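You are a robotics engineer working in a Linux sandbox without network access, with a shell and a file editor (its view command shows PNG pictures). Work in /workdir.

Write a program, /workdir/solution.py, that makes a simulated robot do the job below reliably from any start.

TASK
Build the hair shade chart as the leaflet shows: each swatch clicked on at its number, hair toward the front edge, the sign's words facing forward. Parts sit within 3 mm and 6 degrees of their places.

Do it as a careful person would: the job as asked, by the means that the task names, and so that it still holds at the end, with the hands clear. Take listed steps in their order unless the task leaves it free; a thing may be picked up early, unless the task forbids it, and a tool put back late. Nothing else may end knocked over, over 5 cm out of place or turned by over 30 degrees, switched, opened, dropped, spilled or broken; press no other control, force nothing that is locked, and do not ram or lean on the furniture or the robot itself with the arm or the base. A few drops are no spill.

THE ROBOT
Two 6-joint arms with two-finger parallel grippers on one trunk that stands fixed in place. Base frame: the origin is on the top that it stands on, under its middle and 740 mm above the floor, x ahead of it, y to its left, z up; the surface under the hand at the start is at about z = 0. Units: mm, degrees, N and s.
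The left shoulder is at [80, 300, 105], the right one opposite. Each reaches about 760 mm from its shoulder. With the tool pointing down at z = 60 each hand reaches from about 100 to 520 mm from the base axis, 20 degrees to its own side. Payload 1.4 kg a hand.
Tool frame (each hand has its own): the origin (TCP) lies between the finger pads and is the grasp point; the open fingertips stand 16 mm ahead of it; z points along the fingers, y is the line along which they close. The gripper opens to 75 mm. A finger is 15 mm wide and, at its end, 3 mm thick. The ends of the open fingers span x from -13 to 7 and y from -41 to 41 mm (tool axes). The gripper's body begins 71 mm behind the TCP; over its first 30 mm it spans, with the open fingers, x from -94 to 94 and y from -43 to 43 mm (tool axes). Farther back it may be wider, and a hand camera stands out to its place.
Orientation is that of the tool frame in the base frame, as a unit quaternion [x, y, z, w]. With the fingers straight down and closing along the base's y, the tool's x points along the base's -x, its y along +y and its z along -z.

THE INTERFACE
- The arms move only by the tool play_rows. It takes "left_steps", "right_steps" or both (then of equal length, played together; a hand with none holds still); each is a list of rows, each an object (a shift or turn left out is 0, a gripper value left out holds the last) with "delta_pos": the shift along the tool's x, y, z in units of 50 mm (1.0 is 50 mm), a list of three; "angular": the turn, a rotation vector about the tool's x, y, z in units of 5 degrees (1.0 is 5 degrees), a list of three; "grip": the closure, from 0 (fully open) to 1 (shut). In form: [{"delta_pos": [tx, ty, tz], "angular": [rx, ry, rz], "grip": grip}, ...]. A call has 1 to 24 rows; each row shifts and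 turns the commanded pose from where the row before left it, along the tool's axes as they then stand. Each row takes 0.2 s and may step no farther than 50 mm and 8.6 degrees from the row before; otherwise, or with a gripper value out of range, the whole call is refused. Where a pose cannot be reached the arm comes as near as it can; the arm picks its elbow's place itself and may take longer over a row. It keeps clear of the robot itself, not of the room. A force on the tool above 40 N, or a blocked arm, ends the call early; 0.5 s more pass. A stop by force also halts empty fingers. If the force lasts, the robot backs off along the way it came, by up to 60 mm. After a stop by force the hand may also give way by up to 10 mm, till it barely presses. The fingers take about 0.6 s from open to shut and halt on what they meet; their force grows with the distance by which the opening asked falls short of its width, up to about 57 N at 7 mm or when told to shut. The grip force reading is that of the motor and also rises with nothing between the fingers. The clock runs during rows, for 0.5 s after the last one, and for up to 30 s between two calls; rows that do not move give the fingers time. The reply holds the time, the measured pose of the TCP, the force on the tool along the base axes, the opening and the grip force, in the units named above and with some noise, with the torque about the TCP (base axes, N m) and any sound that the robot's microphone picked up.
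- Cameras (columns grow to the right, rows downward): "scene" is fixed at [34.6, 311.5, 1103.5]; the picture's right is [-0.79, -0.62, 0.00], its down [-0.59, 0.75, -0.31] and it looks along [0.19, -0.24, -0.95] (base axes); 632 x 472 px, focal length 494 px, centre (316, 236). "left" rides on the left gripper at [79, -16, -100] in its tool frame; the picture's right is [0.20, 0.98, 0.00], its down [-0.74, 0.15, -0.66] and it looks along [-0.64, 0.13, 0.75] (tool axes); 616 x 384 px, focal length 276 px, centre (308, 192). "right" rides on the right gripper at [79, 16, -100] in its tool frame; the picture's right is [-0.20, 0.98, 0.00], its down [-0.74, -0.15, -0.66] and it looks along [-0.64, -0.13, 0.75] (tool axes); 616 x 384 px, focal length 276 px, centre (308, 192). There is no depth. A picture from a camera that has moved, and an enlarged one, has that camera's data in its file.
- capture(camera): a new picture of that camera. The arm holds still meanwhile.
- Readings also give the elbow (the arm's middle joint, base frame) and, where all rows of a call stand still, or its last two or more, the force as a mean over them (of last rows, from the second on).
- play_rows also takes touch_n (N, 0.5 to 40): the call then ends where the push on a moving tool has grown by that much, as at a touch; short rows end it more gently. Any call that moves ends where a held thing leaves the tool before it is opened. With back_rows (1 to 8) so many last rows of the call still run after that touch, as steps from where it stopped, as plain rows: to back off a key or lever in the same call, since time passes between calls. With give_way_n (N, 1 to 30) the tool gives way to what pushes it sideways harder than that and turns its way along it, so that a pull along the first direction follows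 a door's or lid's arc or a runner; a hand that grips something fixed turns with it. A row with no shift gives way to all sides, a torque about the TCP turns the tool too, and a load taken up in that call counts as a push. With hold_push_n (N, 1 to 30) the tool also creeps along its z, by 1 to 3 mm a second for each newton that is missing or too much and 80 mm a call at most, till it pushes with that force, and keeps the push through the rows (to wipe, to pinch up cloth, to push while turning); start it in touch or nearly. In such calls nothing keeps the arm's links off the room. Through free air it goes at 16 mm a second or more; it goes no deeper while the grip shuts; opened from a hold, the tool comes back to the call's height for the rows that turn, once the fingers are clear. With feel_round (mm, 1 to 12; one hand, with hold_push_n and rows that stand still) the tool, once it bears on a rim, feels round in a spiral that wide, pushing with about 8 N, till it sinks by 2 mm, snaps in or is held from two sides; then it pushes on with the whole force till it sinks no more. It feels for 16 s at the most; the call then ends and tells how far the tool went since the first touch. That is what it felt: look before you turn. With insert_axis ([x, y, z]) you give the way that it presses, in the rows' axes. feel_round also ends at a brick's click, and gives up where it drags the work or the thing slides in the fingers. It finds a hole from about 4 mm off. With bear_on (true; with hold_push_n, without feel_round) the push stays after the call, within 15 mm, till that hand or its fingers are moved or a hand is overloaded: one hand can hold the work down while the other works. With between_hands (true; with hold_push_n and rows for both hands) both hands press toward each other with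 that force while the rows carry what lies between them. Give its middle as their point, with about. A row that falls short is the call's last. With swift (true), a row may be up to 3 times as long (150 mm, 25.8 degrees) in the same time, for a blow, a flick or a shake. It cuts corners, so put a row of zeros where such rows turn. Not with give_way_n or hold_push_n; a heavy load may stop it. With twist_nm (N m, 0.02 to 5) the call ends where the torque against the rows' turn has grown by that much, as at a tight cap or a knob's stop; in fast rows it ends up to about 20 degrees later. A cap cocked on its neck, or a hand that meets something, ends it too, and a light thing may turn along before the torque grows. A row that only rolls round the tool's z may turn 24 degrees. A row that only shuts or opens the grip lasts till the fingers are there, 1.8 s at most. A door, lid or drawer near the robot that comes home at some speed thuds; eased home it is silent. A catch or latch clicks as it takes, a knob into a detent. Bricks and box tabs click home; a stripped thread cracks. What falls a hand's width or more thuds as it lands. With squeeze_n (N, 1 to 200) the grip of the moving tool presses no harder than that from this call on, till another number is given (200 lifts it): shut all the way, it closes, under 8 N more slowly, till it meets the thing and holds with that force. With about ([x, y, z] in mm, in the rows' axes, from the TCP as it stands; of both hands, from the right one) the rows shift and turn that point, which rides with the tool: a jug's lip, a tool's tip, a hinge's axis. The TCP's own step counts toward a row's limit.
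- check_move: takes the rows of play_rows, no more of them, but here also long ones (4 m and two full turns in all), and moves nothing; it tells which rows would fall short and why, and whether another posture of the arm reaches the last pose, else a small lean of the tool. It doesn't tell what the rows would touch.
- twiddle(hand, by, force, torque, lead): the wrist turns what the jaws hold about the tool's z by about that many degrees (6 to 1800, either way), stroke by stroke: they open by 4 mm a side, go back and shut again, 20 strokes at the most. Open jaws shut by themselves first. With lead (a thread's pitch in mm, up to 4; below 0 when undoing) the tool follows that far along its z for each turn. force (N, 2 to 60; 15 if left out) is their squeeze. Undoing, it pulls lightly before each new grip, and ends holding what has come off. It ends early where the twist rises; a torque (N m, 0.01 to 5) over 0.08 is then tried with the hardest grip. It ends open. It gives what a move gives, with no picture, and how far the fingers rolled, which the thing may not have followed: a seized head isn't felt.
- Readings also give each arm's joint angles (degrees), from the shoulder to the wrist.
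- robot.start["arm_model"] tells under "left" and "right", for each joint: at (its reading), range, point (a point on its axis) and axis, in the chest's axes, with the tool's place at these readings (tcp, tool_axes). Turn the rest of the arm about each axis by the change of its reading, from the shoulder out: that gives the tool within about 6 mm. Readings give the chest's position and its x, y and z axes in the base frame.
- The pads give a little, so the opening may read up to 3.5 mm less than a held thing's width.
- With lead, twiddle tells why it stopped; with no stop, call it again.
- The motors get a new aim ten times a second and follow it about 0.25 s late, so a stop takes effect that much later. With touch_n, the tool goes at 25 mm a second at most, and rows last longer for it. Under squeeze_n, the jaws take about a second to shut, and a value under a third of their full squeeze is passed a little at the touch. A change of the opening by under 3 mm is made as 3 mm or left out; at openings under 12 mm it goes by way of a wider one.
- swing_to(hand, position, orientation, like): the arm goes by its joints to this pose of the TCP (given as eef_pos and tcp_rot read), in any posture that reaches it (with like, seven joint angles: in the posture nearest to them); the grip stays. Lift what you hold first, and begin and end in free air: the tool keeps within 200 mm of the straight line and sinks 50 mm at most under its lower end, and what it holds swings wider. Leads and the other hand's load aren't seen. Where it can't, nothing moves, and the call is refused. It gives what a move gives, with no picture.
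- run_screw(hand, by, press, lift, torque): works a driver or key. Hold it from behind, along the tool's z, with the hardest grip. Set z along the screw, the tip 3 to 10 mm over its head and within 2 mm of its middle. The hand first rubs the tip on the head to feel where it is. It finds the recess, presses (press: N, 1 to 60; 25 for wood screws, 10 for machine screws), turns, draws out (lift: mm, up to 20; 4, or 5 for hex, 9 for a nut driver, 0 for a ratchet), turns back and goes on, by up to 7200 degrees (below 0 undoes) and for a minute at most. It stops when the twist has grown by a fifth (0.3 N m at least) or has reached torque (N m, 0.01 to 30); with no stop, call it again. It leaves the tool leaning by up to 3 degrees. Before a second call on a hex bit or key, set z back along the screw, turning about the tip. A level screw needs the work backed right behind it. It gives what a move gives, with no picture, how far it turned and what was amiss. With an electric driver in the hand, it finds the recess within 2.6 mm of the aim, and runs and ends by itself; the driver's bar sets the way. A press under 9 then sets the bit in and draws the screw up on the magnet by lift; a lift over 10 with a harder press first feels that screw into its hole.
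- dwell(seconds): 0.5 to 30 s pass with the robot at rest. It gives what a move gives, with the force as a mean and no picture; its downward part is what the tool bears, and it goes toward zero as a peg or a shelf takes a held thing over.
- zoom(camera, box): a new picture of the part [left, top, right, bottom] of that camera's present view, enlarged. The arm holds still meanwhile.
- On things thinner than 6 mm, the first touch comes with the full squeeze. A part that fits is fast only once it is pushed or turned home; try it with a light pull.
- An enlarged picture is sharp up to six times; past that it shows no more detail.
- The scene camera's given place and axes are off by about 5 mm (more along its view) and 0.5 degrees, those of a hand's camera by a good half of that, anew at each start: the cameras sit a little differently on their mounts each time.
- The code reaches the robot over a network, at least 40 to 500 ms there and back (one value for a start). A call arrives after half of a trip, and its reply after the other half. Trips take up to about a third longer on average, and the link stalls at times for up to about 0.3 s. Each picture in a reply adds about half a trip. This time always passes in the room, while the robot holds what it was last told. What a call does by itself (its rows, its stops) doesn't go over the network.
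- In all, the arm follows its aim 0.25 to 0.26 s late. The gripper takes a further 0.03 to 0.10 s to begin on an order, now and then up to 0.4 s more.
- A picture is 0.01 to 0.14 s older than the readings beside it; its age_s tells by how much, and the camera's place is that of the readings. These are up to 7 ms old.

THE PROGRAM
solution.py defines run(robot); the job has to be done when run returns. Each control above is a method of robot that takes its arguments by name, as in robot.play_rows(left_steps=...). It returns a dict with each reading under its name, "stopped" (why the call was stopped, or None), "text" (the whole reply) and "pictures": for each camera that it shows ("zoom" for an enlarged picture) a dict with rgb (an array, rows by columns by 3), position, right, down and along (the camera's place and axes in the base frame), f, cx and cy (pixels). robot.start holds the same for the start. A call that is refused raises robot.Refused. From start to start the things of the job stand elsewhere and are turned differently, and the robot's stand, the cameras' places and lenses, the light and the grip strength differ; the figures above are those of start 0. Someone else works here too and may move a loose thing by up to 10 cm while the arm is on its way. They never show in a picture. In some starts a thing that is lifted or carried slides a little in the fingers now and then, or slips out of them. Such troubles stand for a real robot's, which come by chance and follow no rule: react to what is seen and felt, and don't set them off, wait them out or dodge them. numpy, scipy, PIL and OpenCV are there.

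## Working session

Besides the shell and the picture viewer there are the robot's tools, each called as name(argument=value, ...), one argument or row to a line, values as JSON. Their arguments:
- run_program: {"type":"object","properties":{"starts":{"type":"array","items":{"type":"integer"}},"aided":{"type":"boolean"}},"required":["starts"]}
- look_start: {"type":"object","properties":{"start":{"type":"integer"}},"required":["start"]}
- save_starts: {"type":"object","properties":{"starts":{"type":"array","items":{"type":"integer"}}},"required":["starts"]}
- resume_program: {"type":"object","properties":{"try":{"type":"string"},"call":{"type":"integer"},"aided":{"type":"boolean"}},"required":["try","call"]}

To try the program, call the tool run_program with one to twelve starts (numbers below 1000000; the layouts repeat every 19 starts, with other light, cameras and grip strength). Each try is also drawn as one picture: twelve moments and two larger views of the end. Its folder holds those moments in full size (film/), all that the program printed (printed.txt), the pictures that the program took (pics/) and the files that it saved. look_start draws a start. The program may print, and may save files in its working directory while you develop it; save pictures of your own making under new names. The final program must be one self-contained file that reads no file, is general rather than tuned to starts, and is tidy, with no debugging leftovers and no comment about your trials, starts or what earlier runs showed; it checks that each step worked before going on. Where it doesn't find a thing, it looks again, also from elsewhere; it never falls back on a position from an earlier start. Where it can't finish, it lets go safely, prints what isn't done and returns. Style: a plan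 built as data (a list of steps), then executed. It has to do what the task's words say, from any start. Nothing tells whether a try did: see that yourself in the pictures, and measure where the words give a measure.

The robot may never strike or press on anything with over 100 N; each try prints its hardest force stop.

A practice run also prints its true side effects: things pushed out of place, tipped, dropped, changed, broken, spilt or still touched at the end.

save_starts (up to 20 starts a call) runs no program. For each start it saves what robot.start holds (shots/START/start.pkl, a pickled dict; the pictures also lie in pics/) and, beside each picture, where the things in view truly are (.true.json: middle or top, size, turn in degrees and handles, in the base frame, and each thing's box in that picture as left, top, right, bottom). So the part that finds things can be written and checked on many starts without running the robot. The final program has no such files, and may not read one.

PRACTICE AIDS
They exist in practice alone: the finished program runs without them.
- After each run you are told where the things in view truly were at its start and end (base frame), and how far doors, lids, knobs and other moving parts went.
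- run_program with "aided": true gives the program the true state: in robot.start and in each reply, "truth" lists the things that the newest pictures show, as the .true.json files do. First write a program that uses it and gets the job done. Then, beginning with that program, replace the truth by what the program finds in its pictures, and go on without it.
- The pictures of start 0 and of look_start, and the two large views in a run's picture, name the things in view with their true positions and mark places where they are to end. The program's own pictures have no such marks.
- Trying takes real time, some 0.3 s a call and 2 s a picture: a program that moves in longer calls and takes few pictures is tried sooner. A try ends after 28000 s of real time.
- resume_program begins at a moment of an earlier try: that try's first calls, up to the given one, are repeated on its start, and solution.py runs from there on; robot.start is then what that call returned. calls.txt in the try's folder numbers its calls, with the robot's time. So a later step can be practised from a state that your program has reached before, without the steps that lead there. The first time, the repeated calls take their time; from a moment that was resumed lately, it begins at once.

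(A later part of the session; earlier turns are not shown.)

```bash
cd /workdir && cat src/f_arm.py && cat src/h_eyes.py
```

```text
# ---------------------------------------------------------------- the arms

PINCH = np.array([-1, 0, 11])
# A finger's sections from its tip on (z, x from, x to, thickness): as the hand's camera sees it, and the room that it needs.
FINGER = np.array([(16, -3, 5, 3), (13, -9, 7.4, 3), (6, -14, 7.4, 3.4), (-4.5, -21, 7, 4), (-11, -26, 7.5, 6.3), (-18, -30, 8, 8.5),
                   (-25, -35, 8.5, 11), (-32, -40, 9, 13), (-42, -47, 10, 16), (-53, -54, 13, 21), (-65, -62, 16, 26)])
WEDGE = np.vstack([FINGER[:2], FINGER[2] + np.outer(np.linspace(0, 1, 12) ** 1.4, (-65, -88, 16, 26) - FINGER[2])])
BODY = np.vstack([grid(np.linspace(-94, 94, 10), np.linspace(-45, 45, 6), [-71]), grid([-94, -50, 0], [-58, 58], [-71, -100]),
                  grid([60, 85, 108], [-40, -20, 0, 20, 40], [-78, -120]), grid([-85, -5], [-40, 0, 40], [-170, -260])])
# Balls (x, y, z, radius) round the right hand's camera, body and fingers that the upper arm's axis must keep out of.
BULGES = np.array([(80, 19, -124, 73), (-20, 45, -63, 82), (-20, -45, -63, 84), (-10, 0, 4, 86)])
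REST = np.array([-35, 0, 95, 65, 90, 0.0])
HIDEOUTS = [np.r_[turn, bends] for turn in (-135, -112, -90, -68) for bends in ((35, 45, 80, 90, 0.0), REST[1:])]
STIFFNESS = np.radians([80, 80, 80, 10, 10, 10]) * 1000
SLACK, LAG = np.array([0.3, 0.35, 0.35, 0.5, 0.5, 0.5]), np.array([0.12, 0.33, 0.33, 0.28, 0.25, 0.2])


def finger_points(width, sections=WEDGE):
    return np.vstack([grid(np.linspace(x0, x1, 3 + int((x1 - x0) / 20)), [s * width / 2, s * (width / 2 + thick)], [z])
                      for s in (-1, 1) for z, x0, x1, thick in sections])


def finger_shape(width):
    outline = ([(10.3, 17.1, -45), (7, 4, -4.5), (7.4, 3, 12)], [(5.1, 0, 16), (-2.9, 0, 16)], [(-8.9, 0, 13), (-40, 0, -32)])
    return Shape([], soft=[(0, 1, 0, 1, -301, -300)], step=1.5,
                 lines=[([(x, s * (width / 2 + y), z) for x, y, z in line], (1, 0, 0)) for s in (-1, 1) for line in outline])


class Chain:
    """Kinematics of an arm with six joints: turn, three bends, a sideways bend and roll."""

    def __init__(self, model, chest):
        q, self.limits, P = (np.delete(np.array(model[key], float), 2, 0) for key in ("at", "range", "point"))
        P += chest
        self.side, self.foot = np.sign(model["axis"][0][2]), np.r_[P[0, :2], 0]
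        r, _, z = ((P - self.foot) @ Rz(self.side * q[0])).T
        plane = z + 1j * r
        self.shoulder, self.upper, self.fore = plane[1], abs(plane[2] - plane[1]), abs(plane[3] - plane[2])
        self.kink = np.degrees(np.angle(plane[3] - plane[2])) - q[1] - q[2]
        self.wrist = ((plane[4] - plane[3]) / np.exp(1j * np.radians(q[1:4].sum()))).real
        self.tip = np.zeros(3)
        self.tip = app(inv(self.fk(q)), np.add(model["tcp"], chest))

    def joints(self, q):
        """Shoulder, elbow and the two wrist points."""
        slope = np.radians(np.cumsum(q[..., 1:4], -1) + (0, self.kink, 0))
        links = np.exp(1j * slope) * (self.upper, self.fore, self.wrist)
        plane = self.shoulder + np.cumsum(np.concatenate([0 * links[..., :1], links], -1), -1)
        turn = np.radians(self.side * q[..., :1])
        return self.foot + np.stack([plane.imag * np.cos(turn), plane.imag * np.sin(turn), plane.real], -1)

    def fk(self, q):
        T = np.tile(np.eye(4), q.shape[:-1] + (1, 1))
        T[..., :3, :3] = Rz(self.side * q[..., 0]) @ Ry(q[..., 1:4].sum(-1)) @ Rx(self.side * (q[..., 4] - 90)) @ Rz(self.side * q[..., 5])
        T[..., :3, 3] = self.joints(q)[..., 3, :] + T[..., :3, :3] @ self.tip
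        return T

    def ik(self, T):
        """Joint angles for poses. Out of reach, the elbow comes out straight."""
        R = T[..., :3, :3]
        x, y, z = np.moveaxis(T[..., :3, 3] - R @ self.tip - self.foot, -1, 0)
        turn = np.arctan2(y, x)
        c, s = np.cos(turn)[..., None], np.sin(turn)[..., None]
        out, across = c * R[..., 0, :] + s * R[..., 1, :], c * R[..., 1, :] - s * R[..., 0, :]
        pitch = np.arctan2(out[..., 2], R[..., 2, 2]) % (2 * np.pi)
        span = z + 1j * np.hypot(x, y) - self.wrist * np.exp(1j * pitch) - self.shoulder
        bend = np.arccos(np.clip((abs(span) ** 2 - self.upper ** 2 - self.fore ** 2) / (2 * self.upper * self.fore), -1, 1))
        lift, elbow = np.angle(span / (self.upper + self.fore * np.exp(1j * bend))), bend - np.radians(self.kink)
        return np.degrees(np.stack([self.side * turn, lift, elbow, pitch - lift - elbow,
                                    np.pi / 2 - self.side * np.arcsin(np.clip(across[..., 2], -1, 1)),
                                    self.side * np.arctan2(across[..., 0], across[..., 1])], -1))

    def room(self, q):
        """Degrees left to the nearest joint limit. A nearly straight elbow counts as one, and so does the hand near the upper arm."""
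        shoulder, elbow = np.split(self.joints(q)[..., :2, :], 2, -2)
        balls, along = app(self.fk(q), BULGES[:, :3] * (1, self.side, 1)) - shoulder, unit(elbow - shoulder)
        apart = norm(balls - np.maximum((balls * along).sum(-1, keepdims=True), 0) * along) - BULGES[:, 3]
        return np.concatenate([q - self.limits[:, 0], self.limits[:, 1] - q, (q[..., 2:3] + self.kink - 10) / 3, apart / 2.5], -1).min(-1)

    def jacobian(self, q):
        """The tool's twist, in its own axes, for a degree of each joint."""
        return np.array([to_twist(T) for T in inv(self.fk(q)) @ self.fk(q + 0.01 * np.eye(6))]).T / 0.01


class Correction:
    """Where the tool truly is for given joint readings, learnt from pictures by a Kalman filter.

    The state holds the stand's offset, each joint's offset and sag, and a smooth remainder at the tool.
    """

    WAVES = 40

    def __init__(self, chain):
        rng = np.random.default_rng(0)
        self.chain, self.phases = chain, rng.uniform(0, 2 * np.pi, self.WAVES)
        self.waves = rng.normal(size=(self.WAVES, 6)) / (25, 30, 50, 40, 40, 70)
        sigma = np.r_[12, 12, 2, 0.3, 0.3, 0.6, np.tile([1.8, 0.4, 0.4, 0.4, 0.4], 6), 1, 1, 1, 0.3, 0.3, 0.3,
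                      np.tile([1.5, 1.5, 1, 0.3, 0.3, 0.3], self.WAVES) * np.sqrt(2 / self.WAVES)]
        self.x, self.P = np.zeros(len(sigma)), np.diag(sigma ** 2)

    def terms(self, q):
        loads = np.r_[1, np.sin(np.radians(np.r_[np.cumsum(q[1:4]), q[4] - 90]))]
        return loads, np.r_[1, np.cos(self.waves @ q + self.phases)]

    def errors(self, q):
        loads, waves = self.terms(q)
        return from_twist(self.x[:6]), self.x[6:36].reshape(6, 5) @ loads, from_twist(waves @ self.x[36:].reshape(-1, 6))

    def tool(self, q):
        stand, offsets, rest = self.errors(q)
        return stand @ self.chain.fk(q + offsets) @ rest

    def readings(self, T, near):
        """The joint readings that go with true poses, taking the errors as they are near some readings."""
        stand, offsets, rest = self.errors(near)
        return self.chain.ik(inv(stand) @ T @ inv(rest)) - offsets

    def slopes(self, q):
        T, (loads, waves) = self.tool(q), self.terms(q)
        stand = np.array([to_twist(inv(T) @ from_twist(d) @ T) for d in 0.01 * np.eye(6)]).T / 0.01
        return np.c_[stand, np.kron(self.chain.jacobian(q + self.errors(q)[1]), loads), np.kron(waves, np.eye(6))]

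    def doubt(self, q):
        H = self.slopes(q)
        return H @ self.P @ H.T

    def learn(self, q, T, cov):
        before, noise = self.x, 4 * cov + np.diag([0.4, 0.4, 0.4, 0.12, 0.12, 0.12]) ** 2
        for _ in range(2):
            H = self.slopes(q)
            gain = self.P @ H.T @ inv(H @ self.P @ H.T + noise)
            self.x = before + gain @ (to_twist(inv(self.tool(q)) @ T) + H @ (self.x - before))
        self.P = self.P - gain @ H @ self.P


class Setback(Exception):
    """A move did not do what it should."""


class Link:
    """The robot, with its latest readings and how often it was stopped. Clicks are put down to the part being worked on."""

    def __init__(self, robot):
        self.robot, self.state, self.stops, self.work = robot, robot.start, 0, None

    def call(self, name, **arguments):
        try:
            reply = getattr(self.robot, name)(**arguments)
        except self.robot.Refused as refusal:
            raise Setback(f"{name} was refused: {refusal}") from refusal
        called(name, arguments, reply)  #D
        if "left_eef_pos" in reply:
            self.state = reply
        snapped, popped = (str(reply.get("heard")).rfind(sound) for sound in ("snap", "pop"))
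        if self.work and snapped != popped:
            self.work.clicked = snapped > popped
        if reply.get("stopped") or "out of reach" in reply["text"]:
            self.stops += 1
            raise Setback(reply.get("stopped") or "the arm fell short")
        return reply

    def view(self, camera, zoom=1):
        """A camera's view, put together from enlarged pictures wherever it shows the table."""
        whole = self.call("capture", camera=camera)["pictures"][camera]
        view = View(whole)
        if zoom == 1:
            return view
        tile, uv = view.size / zoom, np.clip(view.project(grid(*np.linspace(*TABLE, 20).T, [0, 80])), 1, view.size - 1)
        cells = np.unique((uv - uv.min(0)) // (tile - 3), axis=0)
        boxes = [np.r_[start, start + tile].tolist() for start in np.minimum(uv.min(0) + cells * (tile - 3), view.size - tile)]
        return View(stitch(whole, [self.call("zoom", camera=camera, box=box)["pictures"]["zoom"] for box in boxes], zoom))


class Arm:
    """One arm. Joint angles are always as read; poses of the tool are always true ones."""

    def __init__(self, link, hand):
        self.link, self.hand = link, hand
        self.chain = Chain(link.state["arm_model"][hand], link.state["chest position"])
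        self.correction, self.fix = Correction(self.chain), np.eye(4)
        self.aim, self.droop, self.anchored = self.q, np.zeros(6), None
        self.held = self.hold = self.first_hold = self.taken_at = None
        view = View(link.state["pictures"][hand])
        view.T = inv(self.read_pose) @ view.T
        fingers = fit([view], [(finger_shape(self.width), np.eye(4))], shift(*view.T[:3, 3]), (2.5, 2.5, 2.5, 0.15, 0.15, 0.15))
        self.mount = inv(fingers.move) @ view.T if fingers.score > 0.5 else view.T

    def reading(self, name):
        return np.array(self.link.state[f"{self.hand}_{name}"], float)

    @property
    def read_pose(self):
        return pose(Rotation.from_quat(self.reading("tcp_rot")).as_matrix(), self.reading("eef_pos"))

    @property
    def q(self):
        return self.chain.ik(self.read_pose)

    @property
    def width(self):
        return float(self.reading("gripper_width"))

    @property
    def tool(self):
        return self.correction.tool(self.q) @ self.fix

    def heed_stops(self):
        """Narrows the range of each joint whose reading is far off, since it meets its stop that much earlier."""
        offsets = 1.5 * self.correction.errors(REST)[1]
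        self.chain.limits -= np.c_[np.minimum(0, offsets + 3), np.maximum(0, offsets - 3)]

    def angles(self, T):
        q = self.q
        for _ in range(3):
            q = self.correction.readings(T @ inv(self.fix), q)
        return q

    def misses(self, points, T):
        """How far some points of the held part are from where they would be at a pose."""
        return app(self.tool @ self.hold, points) - app(T, points)

    def push(self, force, at):
        """How far the joints' aims must lead for a force at a point."""
        T = self.tool
        wrench = np.r_[force @ T[:3, :3], np.degrees(1) ** -1 * np.cross(at - T[:3, 3], force) @ T[:3, :3]]
        return np.degrees(self.chain.jacobian(self.q).T @ wrench) / STIFFNESS

    def anchor(self):
        """Rows are steps from the commanded pose, which a stop shifts and which slowly drifts. This sets it to a known one again.

        A cramped arm refuses that; then the pose as read has to do till the next time.
        """
        adrift = gap(self.chain.fk(self.aim), self.read_pose)[0] > 15 or np.abs(self.droop).max() > 1.3
        if adrift or self.anchored != self.link.stops:
            self.aim, self.droop, self.anchored = self.q, np.zeros(6), None
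            with contextlib.suppress(Setback):
                self.link.call("swing_to", hand=self.hand, position=list(self.reading("eef_pos")),
                               orientation=list(self.reading("tcp_rot")), like=list(self.reading("joint angles")))
                self.anchored = self.link.stops

    def play(self, path, width=None):
        """Plays one row for each set of joint angles."""
        limits = self.chain.limits + (0.5, -0.5)
        limits[2, 0] = 5 - self.chain.kink
        aims = [self.aim]
        for q in np.clip(np.array(path) + self.droop, *limits.T):
            distance, angle = gap(self.chain.fk(aims[-1]), self.chain.fk(q))
            aims += list(np.linspace(aims[-1], q, int(max(distance / 48, angle / 8.3)) + 2)[1:])
        poses = self.chain.fk(np.array(aims))
        rows = [{"delta_pos": list(x[:3] / 50), "angular": list(x[3:] / 5)} for x in map(to_twist, inv(poses[:-1]) @ poses[1:])]
        if width is not None:
            rows[0]["grip"] = float(np.clip(1 - width / 75, 0, 1))
        for first in range(0, len(rows), 24):
            self.link.call("play_rows", **{self.hand + "_steps": rows[first:first + 24]})
        self.aim = aims[-1]

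    def paced(self, corners, speed):
        """Rows through some sets of joint angles, at a share of the top speed, with a soft start and end."""
        corners = [self.aim - self.droop] + list(corners)
        fine = np.vstack([np.linspace(a, b, 20) for a, b in zip(corners, corners[1:])])
        poses = self.chain.fk(fine)
        steps = inv(poses[:-1]) @ poses[1:]
        turns = np.degrees(Rotation.from_matrix(steps[:, :3, :3]).magnitude())
        effort = np.r_[0, np.cumsum(np.maximum(norm(steps[:, :3, 3]) / 47, turns / 8.1) + 1e-6)] / speed
        count = np.arange(int(effort[-1] + 2.7))
        marks = np.cumsum(np.minimum(1, 0.37 * (1 + np.minimum(count, count[::-1]))))
        return np.array([np.interp(marks / marks[-1] * effort[-1], effort, joint) for joint in fine.T]).T

    def shaken(self, q):
        """Rows that sway round some joint angles less and less, which leaves no joint stuck by friction."""
        return q + np.outer([1, -0.8, 0.62, -0.48, 0.36, -0.26, 0.17, -0.09, 0], 1.7 * SLACK * (1, 1, -1, 1, 1, 1))

    def straight(self, poses, speed):
        """Rows along straight lines through some poses, each joint's aim leading by what its friction takes."""
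        poses = [self.correction.tool(self.aim - self.droop) @ self.fix, *poses]
        path = self.paced([self.angles(between(A, B, s)) for A, B in zip(poses, poses[1:]) for s in (1 / 3, 2 / 3, 1)], speed)
        trends = itertools.accumulate(np.diff([self.q, *path], axis=0), lambda trend, step: np.clip(trend + step / 0.4, -1, 1),
                                      initial=np.zeros(6))
< truncated 14 characters > path + LAG * np.array(list(trends))[1:]

    def glide(self, T, speed=0.25, width=None):
        self.play(self.straight([T], speed), width)

    def settle(self, *poses, width=None):
        """Brings the tool to a pose nearby, by way of others, as closely as its friction allows."""
        q = self.angles(poses[-1])
        if self.chain.room(q) < 0:
            raise Setback("it is out of reach")
        path = self.straight(poses, 0.22)[:-1] if gap(self.tool, poses[-1])[0] > 5 else []
        self.play([*path, *self.shaken(q)], width)
        note("   settle", to_twist(inv(poses[-1]) @ self.tool), q - self.q, self.droop)  #D
        distance, miss = gap(self.tool, poses[-1])[0], q - self.q
        if distance > 9:
            self.anchored = None
            raise Setback("the hand is held up")
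        if distance < 4.5 or self.tool[2, 3] < poses[-1][2, 3] - distance / 2:
            self.droop = self.droop + 0.8 * miss - 0.45 * np.clip(miss, -0.25, 0.25)
        self.anchor()

    def grip(self, width):
        self.play([self.aim - self.droop] * 2, width)

    def mask(self, view, q):
        """Masks the arm, at some joint angles, in another camera's view."""
        joints = np.vstack([self.chain.foot, self.chain.joints(q)])
        for a, b in zip(joints, joints[1:]):
            view.cover(np.vstack([end + grid(*[[-38, 38]] * 3) @ Rz(self.chain.side * q[0]).T for end in (a, b)]))
        for piece in BODY, *np.split(finger_points(self.width), 2):
            view.cover(app(self.correction.tool(q), piece))

    def view(self, zoom=1):
        """A picture of the hand's camera with the gripper masked."""
        view, T = self.link.view(self.hand, zoom), self.tool
        view.T = T @ self.mount
        for finger in np.split(finger_points(self.width, FINGER), 2):
            view.cover(app(T, finger[finger[:, 2] > -5]), 3 * zoom)
            view.cover(app(T, finger[finger[:, 2] < -4]), 4 * zoom)
        view.cover(app(T, grid([-94, 5], [-60, 60], [-66, -80])), 5 * zoom)
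        return view


# ---------------------------------------------------------------- looking


def around(point, radius):
    return np.clip(point[:2] + radius * np.array([[-1], [1]]), *TABLE)


class Eyes:
    """Keeps the world up to date from the scene camera and the hands' cameras."""

    def __init__(self, link, arms, world):
        self.link, self.arms, self.world = link, arms, world
        self.levelling = None

    def scene_view(self):
        """An enlarged picture of the table from the scene camera, with the arms masked."""
        view = self.link.view("scene", zoom=3)
        if self.levelling is not None:
            view.T = self.levelling @ view.T
        for arm in self.arms:
            arm.mask(view, arm.q)
        return view.around(grid(*TABLE.T, [0, 80]))

    def find(self, view, thing, area):
        """Looks for a better sighting of something that stands on the bare table."""
        seen = search(view, thing, area, Relief([]), self.world.shapes(self.world.parts), keep=15)
        note("  find", thing.name, seen.T[:3, 3], round(yaw_of(seen.T)), round(tilt_of(seen.T)), np.array([seen.paint, seen.edges, seen.shown, seen.evidence]))  #D
        if seen.evidence > thing.evidence:
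            thing.seen_at(seen)

    def find_doubtful(self, view, area):
        """Looks for all that is in doubt: first the trays beside the base and the leaflet behind it, then the parts."""
        world = self.world
        places = app(world.base.T, np.array([(0, 320, 0), (0, -320, 0), (265, 0, 0)]))
        for fixture, place, radius in zip(world.fixtures, places, (110, 110, (40, 160))):
            if fixture.evidence < 0 and area[0, 1] < place[1] < area[1, 1]:
                self.find(view, fixture, around(place, radius))
        self.hunt(view, [part for part in world.parts if part in world.doubtful()], area)

    def hunt(self, view, parts, area):
        """Looks for better sightings of some parts. Each is masked for the rest of the search: the best first, the plain posts last."""
        world, floor, sightings = self.world, self.world.floor(), dict.fromkeys(parts)
        known = [part for part in world.parts if part not in parts and part.evidence >= 0]
        misleading = (Swatch, Post) if all(isinstance(part, (Post, Sign)) for part in parts) else (Swatch, Post, Sign, Leaflet)
        view = view.without(world.shapes([thing for thing in [world.leaflet, *known] if isinstance(thing, misleading)]))
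        while sightings:
            sightings = {part: seen or search(view, part, area, floor, world.shapes(known)) for part, seen in sightings.items()}
            part = max(sightings, key=lambda part: (not isinstance(part, Post), sightings[part].evidence))
            seen = sightings.pop(part)
            note("  hunt", part.name, seen.T[:3, 3], round(yaw_of(seen.T)), round(tilt_of(seen.T)), np.array([seen.paint, seen.edges, seen.marks, seen.evidence]))  #D
            if seen.evidence > part.evidence:
                part.clues = []
                part.seen_at(seen)
            if seen.evidence >= 0 and isinstance(part, misleading):
                view = view.without(world.shapes([part]))
                for other, rival in sightings.items():
                    if not view.shows(view.project(app(rival.T, other.shape.boxes.mean(2)))).all():
                        sightings[other] = None if gap(rival.T, seen.T)[0] < 100 else rival
        world.untangle()

    def review(self, view):
        """Refits the trays and loose parts of which a hand has a good view, and dismisses those that it doesn't show."""
        world = self.world
        for thing in world.trays + world.loose():
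            if thing.T is None or unit(view.T[:3, 3] - thing.T[:3, 3])[2] < 0.7 or view.shows(view.project(thing.core())).mean() < 0.6:
                continue
            standing = [part for part in world.parts if not isinstance(part, Strip) or thing in world.trays]
            seen = Sighting(view, thing, thing.T, (2, 2, 0, 0, 0, 1.5), world.shapes(standing, thing))
            note("  review", thing.name, seen.fit.twist, np.array([seen.paint, seen.edges, seen.marks, seen.shown]), thing.T[:3, 3])  #D
            if seen.score < thing.disproof and seen.shown > 0.35:
                thing.dismiss()
            elif seen.evidence > thing.evidence:
                thing.seen_at(seen)

    def confirm(self, view, thing):
        """Whether the scene camera shows a thing, or shows it as well as before. A loose thing's pose follows if it has crept."""
        seen = Sighting(view, thing, thing.T, (2, 2, 0, 0, 0, 1.5), self.world.shapes(self.world.parts, thing))
        note("  confirm", thing.name, seen.fit.twist, np.array([seen.paint, seen.edges, seen.marks]))  #D
        (T, score), thing.glimpse = thing.glimpse, (thing.T, seen.score)
        there = seen.score > (thing.proof_seated if thing.seated else thing.proof - 0.15)
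        if there and not thing.seated and max(gap(seen.T, thing.T)) > 2.5:
            thing.T = seen.T
        return there or max(gap(T, thing.T)) < 5 and seen.score > score - 0.2

    def check_chart(self, view):
        """Follows the base if it has moved, and takes back the seats of parts that aren't seen in them."""
        world, base = self.world, self.world.base
        near, far = (fit([view], world.shapes(world.chart()), base.T, (reach, reach, 0, 0, 0, turn), tries=tries)
                     for reach, turn, tries in ((3, 1, 1500), (55, 10, 40000)))
        note("  chart", near.twist, round(near.score, 2), near.count, far.twist, round(far.score, 2))  #D
        base.T = (far if far.score > near.score + 0.1 else near).move @ base.T
        for part in world.chart()[1:]:
            part.T = world.seat(part)
        for part in world.chart()[1:]:
            part.seated = self.confirm(view, part)

    def hideout(self, arm):
        """The joint angles at which an arm hides least of the table from the scene camera."""
        def hidden(q):
            view = View(self.link.robot.start["pictures"]["scene"])
            arm.mask(view, q)
            crowded = norm(arm.chain.fk(q)[:3, 3] - view.T[:3, 3]) < 300
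            return np.round(crowded - view.shows(view.project(grid(*np.linspace((170, -450), (550, 530), 25).T, [0]))).mean(), 2)

        return min(HIDEOUTS, key=hidden)

    def level(self, view):
        """Finds the base, and corrects the scene camera's height and tilt by its known size."""
        base, eye = self.world.base, shift(*view.T[:3, 3])
        self.find(view, base, TABLE)
        if base.T is None:
            raise Setback("the base is not to be seen")
        ray = unit((base.T - eye)[:3, 3])
        seen = max((Sighting(view, base, shift(*depth * ray) @ base.T, (2, 2, 2, 0.4, 0.4, 0.7)) for depth in range(-45, 46, 3)),
                   key=lambda seen: seen.edges)
        error = to_twist(inv(eye) @ seen.T @ inv(base.T) @ eye) * (0, 0, 1, 1, 1, 0)
        note("  level", error)  #D
        self.levelling = eye @ inv(eye @ from_twist(error))
        view.T = self.levelling @ view.T
        T = from_twist(to_twist(self.levelling @ seen.T) * (1, 1, 0, 0, 0, 1))
        base.seen_at(Sighting(view, base, T, (2, 2, 0, 0, 0, 1.5)))
        self.find(view, base, around(T[:3, 3], 130))

    def survey(self):
        """Finds everything from the scene camera."""
        world, view = self.world, self.scene_view()
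        (self.level if self.levelling is None else self.check_chart)(view)
        for thing in world.trays + [part for part in world.loose() if not world.in_place(part)]:
            if thing.T is not None and not self.confirm(view, thing):
                thing.evidence = min(thing.evidence, UNCONFIRMED)
        self.find_doubtful(view, TABLE)
        snap("survey", view.around(grid(*TABLE.T, [0])), world.shapes())  #D

    def look(self, arm, at_chart=False):
        """Takes a picture with a hand's camera, and learns from known things in it where the hand truly is."""
        arm.fix = np.eye(4)
        world, view, tool = self.world, arm.view(), arm.tool
        for other in self.arms:
            if other.held and other is not arm:
                other.mask(view, other.q)
        behind = view.without([(arm.held.shape, tool @ arm.hold)] if arm.held else [], 3)
        landmarks = world.chart() if at_chart else world.landmarks()
        others = world.shapes([part for part in world.parts if part not in landmarks], arm.held)
        sigma = np.sqrt(np.diag(arm.correction.doubt(arm.q))) + (0.8, 0.8, 0.8, 0.2, 0.2, 0.2)
        rough = norm(sigma[:3]) > 9
        for widen in (1, 1.5 if rough else 2.5):
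            reach = widen * norm(sigma[:3])
            found = fit([behind], world.shapes(landmarks, arm.held), tool, widen * sigma, others, int(400 + 60 * reach ** 2), int(3 + reach / 4))
            note("  look", arm.hand, at_chart, found.twist, "sigma", widen * sigma, round(found.score, 2), found.count)  #D
            view.placed = found.score > (0.45 if rough else 0.3) + 1 / np.sqrt(found.count + 1)
            if view.placed:
                tool = inv(found.move) @ tool
                arm.correction.learn(arm.q, tool, found.cov)
                arm.fix = inv(arm.correction.tool(arm.q)) @ tool
                break
        view.T = arm.tool @ arm.mount
        return view

    def examine(self, view, thing):
        """Refines a loose thing's pose from a hand's view, or finds it nearby. It may prove to be another of its kind."""
        world, floor, believed = self.world, self.world.floor(), thing.T
        record("lying", self, view, thing)  #D
        outline = app(believed, thing.shape.corners)
        sink, lean = (0.8, 1) if np.ptp(np.r_[floor.under(outline), floor.under(outline, 4)]) < 1 else (2.5, 3)
        sigma, others = np.array([2.5, 2.5, sink, lean, lean, 2.5]), world.shapes([world.base] + world.parts, thing)
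        thing.evidence, held_out = UNSEEN, any(arm.held is thing for arm in self.arms)
        for widen, sharp in ((1, 0.44 if held_out else 0.56), (2.2, 0.7)):
            seen = Sighting(view, thing, believed, widen * sigma, others, tries=int(1000 * widen))
            note("  lying", thing.name, seen.fit.twist, np.array([seen.paint, seen.edges, seen.marks]))  #D
            if seen.edges + 0.25 * seen.evidence > sharp:
                seen = max([seen] + [Sighting(view, thing, seen.T @ step, sigma, others) for step in thing.repeats],
                           key=lambda seen: seen.score)
                kin = [part for part in world.loose() if type(part) is type(thing)]
                likest = max(kin, key=lambda part: sum(seen.looks_like(part)) + 0.15 * (part is thing))
                likest.seen_at(seen)
                likest.evidence = 0
                break
        else:
            thing.dismiss()
        snap("lying", view, world.shapes(without=thing), [(thing.shape, seen.T)])  #D
        if thing.small and (thing.evidence < 0 or gap(believed, seen.T)[0] > 5):
            self.hunt(view, [thing], around(believed[:3, 3], 130))
        if thing.evidence == UNSEEN:
            thing.lose()
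        if thing.evidence < 0:
            raise Setback("it is not where it seemed to be")

    def in_hand(self, view, arm, held_up=False):
        """Refines how the held thing sits between the fingers.

        If it looks amiss or is held up, it may have slid down or swung. Hanging by its very edge, it may also lean.
        """
        thing, tool = arm.held, arm.tool
        record("held", self, view, thing, arm)  #D
        T, axes = tool @ arm.first_hold, tool @ shift(*PINCH)

        def merit(slid):
            x, y, z = (slid.T @ inv(T) @ axes - axes)[:3, 3]
            lean = np.degrees(norm(np.sort(np.abs(tool[:3, 1] @ slid.T[:3, :3]))[:2]))
            firm = thing.shape.distance(app(inv(slid.T) @ tool, PINCH[None]))[0] < 2
            return thing.held_score(view, slid) - 0.06 * (max(0, norm([x, y, max(z, 0)]) - 2) + firm * max(0, lean - 2))

        seen = Sighting(view, thing, T, (1.5, 0.5, 1, 0.4, 1, 0.4), axes=axes)
        note("  in hand", thing.name, seen.fit.twist, np.array([seen.paint, seen.edges, seen.marks]))  #D
        if held_up or seen.edges < thing.proof_held:
            slid = max((Sighting(view, thing, shift(z=-z) @ T, (3, 0.5, 4, lean, 10, lean), axes=axes, tries=int(2000 * lean))
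                        for z, lean in thing.slides), key=merit)
            note("  slid?", thing.name, to_twist(inv(axes) @ slid.T @ inv(T) @ axes), np.array([slid.paint, slid.edges, slid.marks]))  #D
            if merit(slid) > thing.held_score(view, seen) + (0.15 if thing.small else 0.09):
                seen, arm.first_hold = slid, inv(tool) @ slid.T
                note("  SLID")  #D
        snap("held", view, self.world.shapes(without=thing), [(thing.shape, seen.T)])  #D
        if seen.edges < 0.35:
            raise Setback("it is not seen between the fingers")
        arm.hold = inv(tool) @ seen.T
        spy(arm, "held")  #D
```

```bash
cd /workdir && cat dev/lib.py; sed -n '/class Relief/,/^class Sighting/p' src/e_find.py | head -70; grep -n -A400 "sign" runs/042_start643564/my/out.txt | grep -E "DOWN|aim|SETBACK|SLID|move|RESULT|held|hold" | tail -70 | cut -c1-200
```

```text
import glob, json, pickle, time, sys, os
for _f in sorted(glob.glob('/workdir/src/*.py')): exec(compile(open(_f).read(),_f,'exec'))
exec(open('/workdir/dev/wrap.py').read())
def note(*a): print(*a)
_snap=snap
def snap(*a): pass
def called(*a): pass
def make_parts(): return [p for s in make_plan() for p in s.parts]
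def record(*a): pass
def loadpic(f):
    f=f[:-4] if f.endswith('.png') else f
    p=json.load(open(f+'.json')); p={k:np.array(v) if isinstance(v,list) else v for k,v in p.items()}
    p['rgb']=cv2.imread(f+'.png')[:,:,::-1].copy(); return p
def save(im,n='a'): cv2.imwrite(f'/workdir/v/{n}.png',np.ascontiguousarray(im[:,:,::-1]) if im.ndim==3 else im)
def tile(ims,cols):
    h=max(i.shape[0] for i in ims); w=max(i.shape[1] for i in ims)
    M=np.zeros((h*((len(ims)+cols-1)//cols),w*cols,3),np.uint8)
    for k,i in enumerate(ims): M[k//cols*h:k//cols*h+i.shape[0],k%cols*w:k%cols*w+i.shape[1]]=i if i.ndim==3 else i[...,None]
    return M
def draw(v,parts,blockers=(),s=1,im=None,col=(0,255,0),text=None):
    if im is None:
        im=v.rgb.copy(); im[v.covered>0]=im[v.covered>0]//2+np.array([40,0,0],np.uint8)
        im=cv2.resize(im,None,fx=s,fy=s,interpolation=cv2.INTER_CUBIC if s>1 else cv2.INTER_AREA)
    if parts:
        P,D=v.outline(parts,blockers); uv=v.project(P)
        for u in uv[v.shows(uv)]: cv2.circle(im,tuple(int(x) for x in np.rint(((u+.5)*s-.5)*16)),12,col,-1,cv2.LINE_AA,4)
    if text: cv2.putText(im,text,(3,12),0,.45,(255,255,0))
    return im
def rect(v,F,xr,yr,s):
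    X,Y=np.meshgrid(np.arange(xr[1],xr[0],-1/s),np.arange(yr[1],yr[0],-1/s),indexing='ij')
    return v.colours(v.project(app(F,np.stack([X,Y,0*X],-1)))).astype(np.uint8)
def runpics(run):
    """(call, name, kw, readings, picture file) for each picture of a run that saved log.pkl"""
    d=glob.glob(f'/workdir/runs/{run:03d}_*')[0]
    log=pickle.load(open(d+'/log.pkl','rb'))
    fs=sorted([f for f in glob.glob(d+'/pics/*.png') if not os.path.basename(f).startswith('000_')],key=lambda f:int(os.path.basename(f).split('_')[0]))
    out=[];last=None
    for n,name,kw,e in log:
        if 'left_eef_pos' in e: last=e
        if name in('capture','zoom') and len(out)<len(fs): out.append((n,name,kw,last,fs[len(out)]))
    return out,log
def readT(e,h): return pose(Rotation.from_quat(e[h+'_tcp_rot']).as_matrix(),e[h+'_eef_pos'])

def coverfingers(v,T,w):
    for s in(-1,1):
        P=np.array([(9,0,17),(-6,0,17),(9,4,17),(-6,4,17),(14,0,-65),(-65,0,-65),(18,26,-65),(-65,26,-65)],float)
        P[:,1]=s*(P[:,1]+w/2); v.cover(app(T,P),3*v.f/130)
    v.cover(app(T,grid([-94,5],[-60,60],[-66,-80])),5)
def mosaic(s):
    fs=sorted(glob.glob(f'/workdir/runs/006_start{s}/pics/*zoom.png'))
    return stitch(loadpic(sorted(glob.glob(f'/workdir/runs/006_start{s}/pics/*scene.png'))[-1]),[loadpic(f) for f in fs],3)
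SV=[0,1,2,6,7,9,12,14,16,17]
def truth(s):
    T={}
    for cam in ['scene','left','right']:
        for t in json.load(open(f'/workdir/shots/{s%19}/pics/000_{cam}.true.json'))['things']: T[(t['name'],tuple(t['centre']))]=t
    return list(T.values())
def calls(d):
    f=open(d+'/log.pkl','rb'); out=[]
    while True:
        try: out.append(pickle.load(f))
        except EOFError: return out
def pictures(d):
    fs=sorted(glob.glob(d+'/my/*.png'))
    out=[];last=None
    for n,name,kw,e in calls(d):
        if 'left_eef_pos' in e: last=e
        if name in('capture','zoom') and len(out)<len(fs): out.append((n,kw['camera'],last,fs[len(out)]))
    return out
def rundir(r,s): return '/workdir/runs/%03d_start%d'%(r,s)
class Replay:
    """Gives the recorded pictures in their order; a move sets the readings to those of the next picture."""
    class Refused(Exception): pass
    def __init__(s,d,start,after=0):
        s.pics=[p for p in pictures(d) if p[0]>after]; s.start=pickle.load(open(d+'/start.pkl','rb')); s.n=0; s.moved=True
        if '021_' in d:
            k={}; out=[]
            for p in s.pics:
                if 'zoom' not in p[3]: k[p[1]]=k.get(p[1],0)+1
                if k[p[1]]<6: out.append(p)
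            s.pics=out
    def __getattr__(s,name):
        def f(**kw):
            if name not in('capture','zoom'):
                while s.pics and 'zoom' in s.pics[0][3]: s.pics.pop(0)
                s.moved=True; return s.pics[0][2] if s.pics else s.e
            if name=='capture' and not s.moved: return dict(text='',pictures={kw['camera']:loadpic(s.file)})
            s.moved=False
            if name=='zoom' and not (s.pics and 'zoom' in s.pics[0][3]): return dict(text='',pictures={'zoom':loadpic(s.file)})
            s.n,c,s.e,file=s.pics.pop(0); s.file=file; assert c==kw['camera'],(s.n,c,kw)
            return dict(text='',pictures={'zoom' if name=='zoom' else c:loadpic(file)})
        return f
SURVEYS=[(21,s) for s in (20, 330033, 110011, 550055, 27, 69, 80, 87, 86, 47, 2, 16)]+[(33,925553),(23,106),(33,448335),(29,119),(29,220022),(31,440044)]
OLD=[(16,s) for s in (20,330033,110011,23,550055,69,48,6006,8008,37,33,36)]+[(12,s) for s in (27,19,21,24,25,26)]+[(10,2)]
def alltruth(s):
    T={}
    for k in os.listdir('/workdir/shots'):
        if int(k)%19==s%19:
            for cam in ['scene','left','right']:
                for t in json.load(open(f'/workdir/shots/{k}/pics/000_{cam}.true.json'))['things']: T[(t['name'],tuple(np.round(np.array(t['centre'])/4)))]=t
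    return list(T.values())
def errors(w,s):
    """rigid offset of the world from the truth, and each thing's remaining error"""
    tr=alltruth(s); ts=[t for t in [w.base]+w.parts if t.T is not None]
    C=np.array([app(t.T,(t.shape.lo+t.shape.hi)/2 if not isinstance(t,Swatch) else (-19.3,0,8.5)) for t in ts]); key=lambda t:type(t).__name__.lower() if not isinstance(t,Sign) else 'chart sign'
    cand=[np.array([x['centre'] for x in tr if key(t) in x['name']]) for t in ts]
    M=shift(*(cand[0][0]-C[0])[:2])
    for _ in range(3):
        D=np.array([c[norm(c-p).argmin()] for c,p in zip(cand,app(M,C))]); ok=norm(D-app(M,C))<25
        a,b=C[ok]-C[ok].mean(0),D[ok]-D[ok].mean(0); R=Rz(np.degrees(np.angle(((b[:,0]+1j*b[:,1])*(a[:,0]-1j*a[:,1])).sum())))
        M=pose(R,(D[ok].mean(0)-R@C[ok].mean(0))*(1,1,0))
    w.M=M; return np.r_[(C[0]-app(M,C[0]))[:2],-yaw_of(M)],{t.name:e for t,e in zip(ts,app(M,C)-D)}
def sights(r,s,kind=None,name=''):
    f=open(rundir(r,s)+'/sights.pkl','rb'); out=[]
    while True:
        try: x=pickle.load(f); out+=x if isinstance(x,list) else [x]
        except EOFError: break
    P={n:f for n,c,e,f in pictures(rundir(r,s))}
    for x in out: x['pic']=P[x['n']]; x['id']=(r,s,x['n'])
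    return [x for x in out if kind in (None,x['kind']) and name in x['name']]
def sview(x):
    v=View(loadpic(x['pic'])); v.T=x['VT']; v.covered=cv2.imdecode(x['covered'],0); return v
def sworld(x):
    w=World(make_parts())
    for t in w.things: t.T,t.seated=x['world'][t.name]
    return w,[t for t in w.things if t.name==x['name']][0]
class Relief:
    """The height of the table and of some (shape, pose) pairs on it, in cells of a millimetre."""

    ORIGIN, SIZE = np.array([-100, -700]), np.array([900, 1450])

    def __init__(self, parts):
        heights = np.zeros(self.SIZE, np.float32)
        for shape, T in parts:
            for box in shape.boxes:
                corners = app(T, grid(*box))
                cells = corners[:, :2] - self.ORIGIN
                lo = np.clip(cells.min(0), 0, self.SIZE - 1).astype(int)
                hi = np.clip(cells.max(0) + 2, lo + 1, self.SIZE).astype(int)
                mask = np.zeros(hi - lo, np.uint8)
                cv2.fillConvexPoly(mask, cv2.convexHull(np.rint(cells - lo)[:, ::-1].astype(np.int32)), 1)
                x, y = np.ogrid[lo[0]:hi[0], lo[1]:hi[1]]
                top = np.full(mask.shape, corners[:, 2].max())
                for n in (T[:3, :3] * np.sign(T[2, :3])).T[np.abs(T[2, :3]) > 0.3]:
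                    top = np.minimum(top, ((corners @ n).max() - n[:2] @ self.ORIGIN - n[0] * x - n[1] * y) / n[2])
                heights[x, y] = np.maximum(heights[x, y], top * mask)
        self.maps = {0: (10 * heights).astype(np.int16)}

    def under(self, P, margin=0):
        """The greatest height within a margin of each point."""
        if margin not in self.maps:
            self.maps[margin] = cv2.dilate(self.maps[0], cv2.getStructuringElement(cv2.MORPH_ELLIPSE, (2 * margin + 1,) * 2))
        ij = np.clip(P[..., :2] - self.ORIGIN + 0.5, 0, self.SIZE - 1).astype(int)
        return self.maps[margin][ij[..., 0], ij[..., 1]] / 10

    def clearance(self, P, margin):
        return (P[..., 2] - self.under(P, margin)).min(-1)


def rested(thing, T, floor, eye):
    """The poses in which a level thing, seen from an eye, may be at rest on what lies under it: level, or tipped over an edge."""
    centre = app(T, thing.middle)
    P = app(T, grid(*np.linspace(thing.shape.lo + 1e-3, thing.shape.hi - 1e-3, 9).T))
    P = P[P[:, 2] < P[:, 2].min() + 0.1]
    ground = floor.under(centre[:2] + 0.92 * (P[:, :2] - centre[:2]))
    planes = [(z, 0, 0) for z in (ground.max(), *floor.under(centre[:2] + grid([-5, 5], [-5, 5])))]
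    if np.ptp(ground) > 1:
        planes.append(linprog([1, 0, 0], -np.c_[np.ones(len(P)), P[:, :2] - centre[:2]], -ground,
                              bounds=[(None, None)] + [(-0.4, 0.4)] * 2).x)
    foot, ray = np.r_[centre[:2], P[0, 2]], (eye - centre) / (eye - centre)[2]
    return [shift(*(z - foot[2]) * ray) @ turned_about(foot, rotv([dy, -dx, 0])) @ T
            for z, dx, dy in np.unique(np.round(planes, 3), axis=0)]


def is_borne(thing, T, floor):
    """Whether a thing neither sinks into what lies under it, nor hangs in the air, nor would tip over."""
    P = app(T, np.vstack([coat(box, 0, 5)[:, :3] for box in thing.shape.boxes]))
    inward, air = 2 * unit((P.mean(0) - P) * (1, 1, 0)), P[:, 2] - floor.under(P, 1)
    footing = cv2.convexHull(np.float32(P[air < max(air.min(), 0) + 1.5, :2]))
    steady = cv2.pointPolygonTest(footing, app(T, thing.middle)[:2].tolist(), True) > -3
    return steady and floor.clearance(P + inward, 0) > -2 and air.min() < 3


def paint_scores(view, thing, R, p):
    """How well the colours of a picture agree with each of many poses."""
    scale = view.f / norm(p.mean(0) - view.T[:3, 3])
    toward = (unit(view.T[:3, 3] - p)[:, None] @ R)[:, 0]
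    total = 0
    for colour, points in thing.paint:
        uv = view.project(points[:, :3] @ R.transpose(0, 2, 1) + p[:, None])
        like = np.where(view.shows(uv, 0), view.colours(uv, view.likeness(colour, scale)) / 255, 0.25)
        weight = np.maximum(toward @ points[:, 3:].T, 0) * np.maximum(R[:, 2] @ points[:, 3:].T, 0.35)
        total += np.sqrt(((like * weight).sum(1) + 0.004) / (weight.sum(1) + 0.01))
    return (total / len(thing.paint)) ** 2

grep: runs/042_start643564/my/out.txt: No such file or directory
```

```bash
cd /workdir && ls runs/042_start643564 | head -8; for s in 643564 792159; do echo == $s; f=$(ls runs/042_start$s/out.txt runs/042_start$s/printed.txt 2>/dev/null | head -1); awk '/lying sign/{p=1} p' $f | grep -E "DOWN|aim|SETBACK|SLID|slid|move|RESULT" | head -60 | cut -c1-170; done
```

```text
c0040.pkl
c0055.pkl
c0070.pkl
c0096.pkl
c0128.pkl
c0140.pkl
c0158.pkl
c0175.pkl
== 643564
506 1175   aim [[-1.28 -0.53 -2.93] [-0.56 -0.27 -4.62]]
507 1179   aim [[-0.96 -1.24 -3.97] [-0.73 -1.04 -5.4 ]]
512 1203   DOWN [[ 0.21 0.06 33.54] [ 0.58 0.07 33.76]] [0.4 1. 0.5]
514 1209   DOWN [[ 0.77 5.2 2.81] [-0.33 5.09 7.81]] [-1.2 -0.5 0.2]
516 1215   slid? sign [-3.37 -0.26 4.06 -0.31 0.21 0.04] [0.43 0.72 0. ]
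516 1215   aim [[1.2 0.49 4.69] [0.7 0.51 4.47]]
519 1223   aim [[0.79 0.45 1.36] [0.46 0.51 0.82]]
524 1246   DOWN [[ 0.78 0.31 33.45] [ 0.34 0.3 33.22]] [0.1 0.9 0. ]
526 1253   DOWN [[ 0.46 5.23 2.03] [-0.45 5.13 7.38]] [-0.9 0.1 0.5]
528 1258   aim [[ 1.38 -1.53 1.63] [ 1.78 -1.34 0.34]]
529 1262   aim [[-0.26 -0.26 -1.72] [ 0.05 -0.23 -1.88]]
533 1285   DOWN [[ 0.68 0.14 32.26] [ 0.48 0.13 32.37]] [-0.1 -0.7 -0.7]
535 1292   DOWN [[ 0.98 5.22 2.65] [-0.13 5.11 7.79]] [-0.2 -0.2 1. ]
537 1297   aim [[ 0.72 0.17 -2.27] [ 0.96 0.2 -2.43]]
542 1322   DOWN [[-0.37 0.58 32.56] [-0.5 0.58 32.37]] [ 0.8 -0.5 -0.3]
544 1329   DOWN [[ 0.74 5.38 2.74] [-0.47 5.27 7.64]] [ 1.3 -0.5 0.9]
546 1334   aim [[-0.16 0.12 1.45] [-1.01 0.11 1.33]]
551 1359   DOWN [[-0.01 3.92 34.8 ] [ 0.03 3.92 34.89]] [-0.1 0.3 -0.1]
553 1366   DOWN [[-0.14 6.19 2.42] [-1.41 6.08 7.25]] [-1.2 -0.8 0.7]
555 1371   aim [[-0.31 0.2 -0.95] [-0.48 0.25 -1.38]]
559 1395   DOWN [[ 0.66 -1.5 33.91] [-0.02 -1.53 34.42]] [ 0.2 0.9 -0.1]
561 1402   DOWN [[1.38 3.16 2.23] [0.06 3.05 7.2 ]] [0.6 0.6 0.8]
563 1407   aim [[-0.73 1.07 0.67] [-1.24 0.96 1.29]]
564 1411   aim [[ 0.8 -0.61 -1.5 ] [ 1.04 -0.54 -1.95]]
568 1434   DOWN [[ 2.24 1.06 36.18] [ 1.13 1.02 36.58]] [-1.2 0.3 -0.6]
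570 1440   DOWN [[ 1.18 5.09 2.19] [-0.06 4.97 7.66]] [-0.4 0.1 0.5]
572 1446   aim [[ 1.14 -0.96 1.94] [ 1.15 -0.89 1.41]]
576 1469   DOWN [[-1.43 4.07 34.9 ] [-1.5 4.04 37.68]] [ 0.4 1.3 -0.3]
576 1469 SETBACK it does not go in
599 1517  move right 1.56 False  [ 343.72 -120.65 123.14] -24 73 grip [-0.95 0.32 0. ] [ 5.5 -25. 31. ]
622 1598   aim [[-0.42 1.45 -2.92] [-1.12 1.25 -1.69]]
627 1623   DOWN [[ 0.32 0.74 30.65] [-0.67 0.71 31.17]] [ 0.3 -0.6 -0.8]
629 1630   DOWN [[ 0.79 -3.74 4.85] [ 0.65 -3.78 1.04]] [0.4 1.9 0.6]
632 1633   RESULT sign [ 0.45 -0.01 -0.01 -0.01 0.09 -0.03]
== 792159
586 1281 SETBACK stopped in row 7 (right hand): the held thing left the tool; the commanded pose is now the measured one
606 1316  move right 1.48 True  [449.26 48.62 32. ] 1 0 grip [ 0. 0.44 -0.9 ] [ 0. -45. 52.]
616 1337   aim [[-0.74 -0.1 -3.13] [-0.86 0.07 -4.44]]
620 1360   DOWN [[-0.03 1.18 34.08] [ 0.18 1.18 35.11]] [-0.1 0.6 -0.3]
622 1366   DOWN [[ 1.24 3.63 8.61] [ 1.06 3.58 12.81]] [0.1 0.7 3.5]
624 1372   aim [[-0.45 -0.69 -2.23] [-0.13 -0.52 -3.4 ]]
628 1395   DOWN [[-0.23 2.78 32.89] [-0.73 2.77 34.02]] [-2.7 -0.9 -0.9]
630 1401   DOWN [[ 1.36 4.63 8.68] [ 0.59 4.52 14.72]] [-0.2 0.2 2.5]
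632 1406   aim [[-1.02 -0.32 0.24] [-0.78 -0.22 -0.43]]
636 1429   DOWN [[ 0.6 3. 33.23] [-0.34 2.97 34.7 ]] [3.1 1. 1.3]
638 1436   DOWN [[ 2.11 4.56 8.51] [ 0.9 4.45 14.19]] [-0.7 0.5 2.2]
640 1441   aim [[-0.67 -0.72 -0.85] [-0.79 -0.67 -1.2 ]]
644 1464   DOWN [[-0.67 1.49 33.39] [-0.83 1.48 34.84]] [ 0.4 0.2 -0.6]
646 1470   DOWN [[ 1.29 5.02 8.97] [ 0.21 4.92 14.08]] [1. 0.7 3.5]
648 1476   aim [[-0.74 1.01 -0.74] [-0.59 1.01 -0.76]]
652 1499   DOWN [[-0.55 3.66 33.56] [-0.62 3.66 33.9 ]] [ 3. 1. -0.3]
654 1505   DOWN [[ 0.98 5.85 8.46] [ 0.41 5.8 12.47]] [-1.1 -0.6 3.4]
656 1510   aim [[ 0.43 -1.22 0.5 ] [ 1.33 -1.12 -0.13]]
657 1514   aim [[-0.05 -0. 1.43] [-0.17 0.05 1.04]]
661 1536   DOWN [[ 0.79 0.94 34.16] [ 0.62 0.93 36.42]] [0.8 0.5 1.1]
663 1542   DOWN [[ 2.19 3.73 8.98] [ 1.27 3.62 14.83]] [0.3 0.2 2.6]
666 1548   aim [[-0.87 0.13 -2.17] [-0.9 0.15 -2.31]]
671 1572   DOWN [[ 2.58 1.33 33.27] [ 1.72 1.31 32.96]] [-1.3 0.3 -1.1]
673 1579   DOWN [[ 2.7 3.09 8.29] [ 1.95 3.04 11.92]] [-1.1 -0.3 2.4]
675 1584   aim [[-0.34 1.04 -1.49] [-0.49 0.95 -0.92]]
679 1607   DOWN [[-5.5 7.13 33.59] [-7.55 7.06 36.43]] [-0.8 0.2 -1.7]
679 1607 SETBACK it does not go in
703 1651  move right 1.79 False  [ 318.36 -132.47 123.14] 74 73 grip [ 0.99 -0.13 0. ] [-5.5 0. 31. ]
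729 1743   aim [[-0.94 0.8 -2.61] [-0.28 0.68 -1.69]]
734 1767   DOWN [[ 0.48 1.68 29.03] [ 0.14 1.67 30.4 ]] [ 0.5 -0.1 -0.4]
736 1774   DOWN [[-0.22 0.36 -0.51] [-0.4 0.36 -0.39]] [-0.9 0.8 0.3]
739 1777   RESULT sign [ 0.19 -0. 0.01 -0. -0.41 0.28]
```

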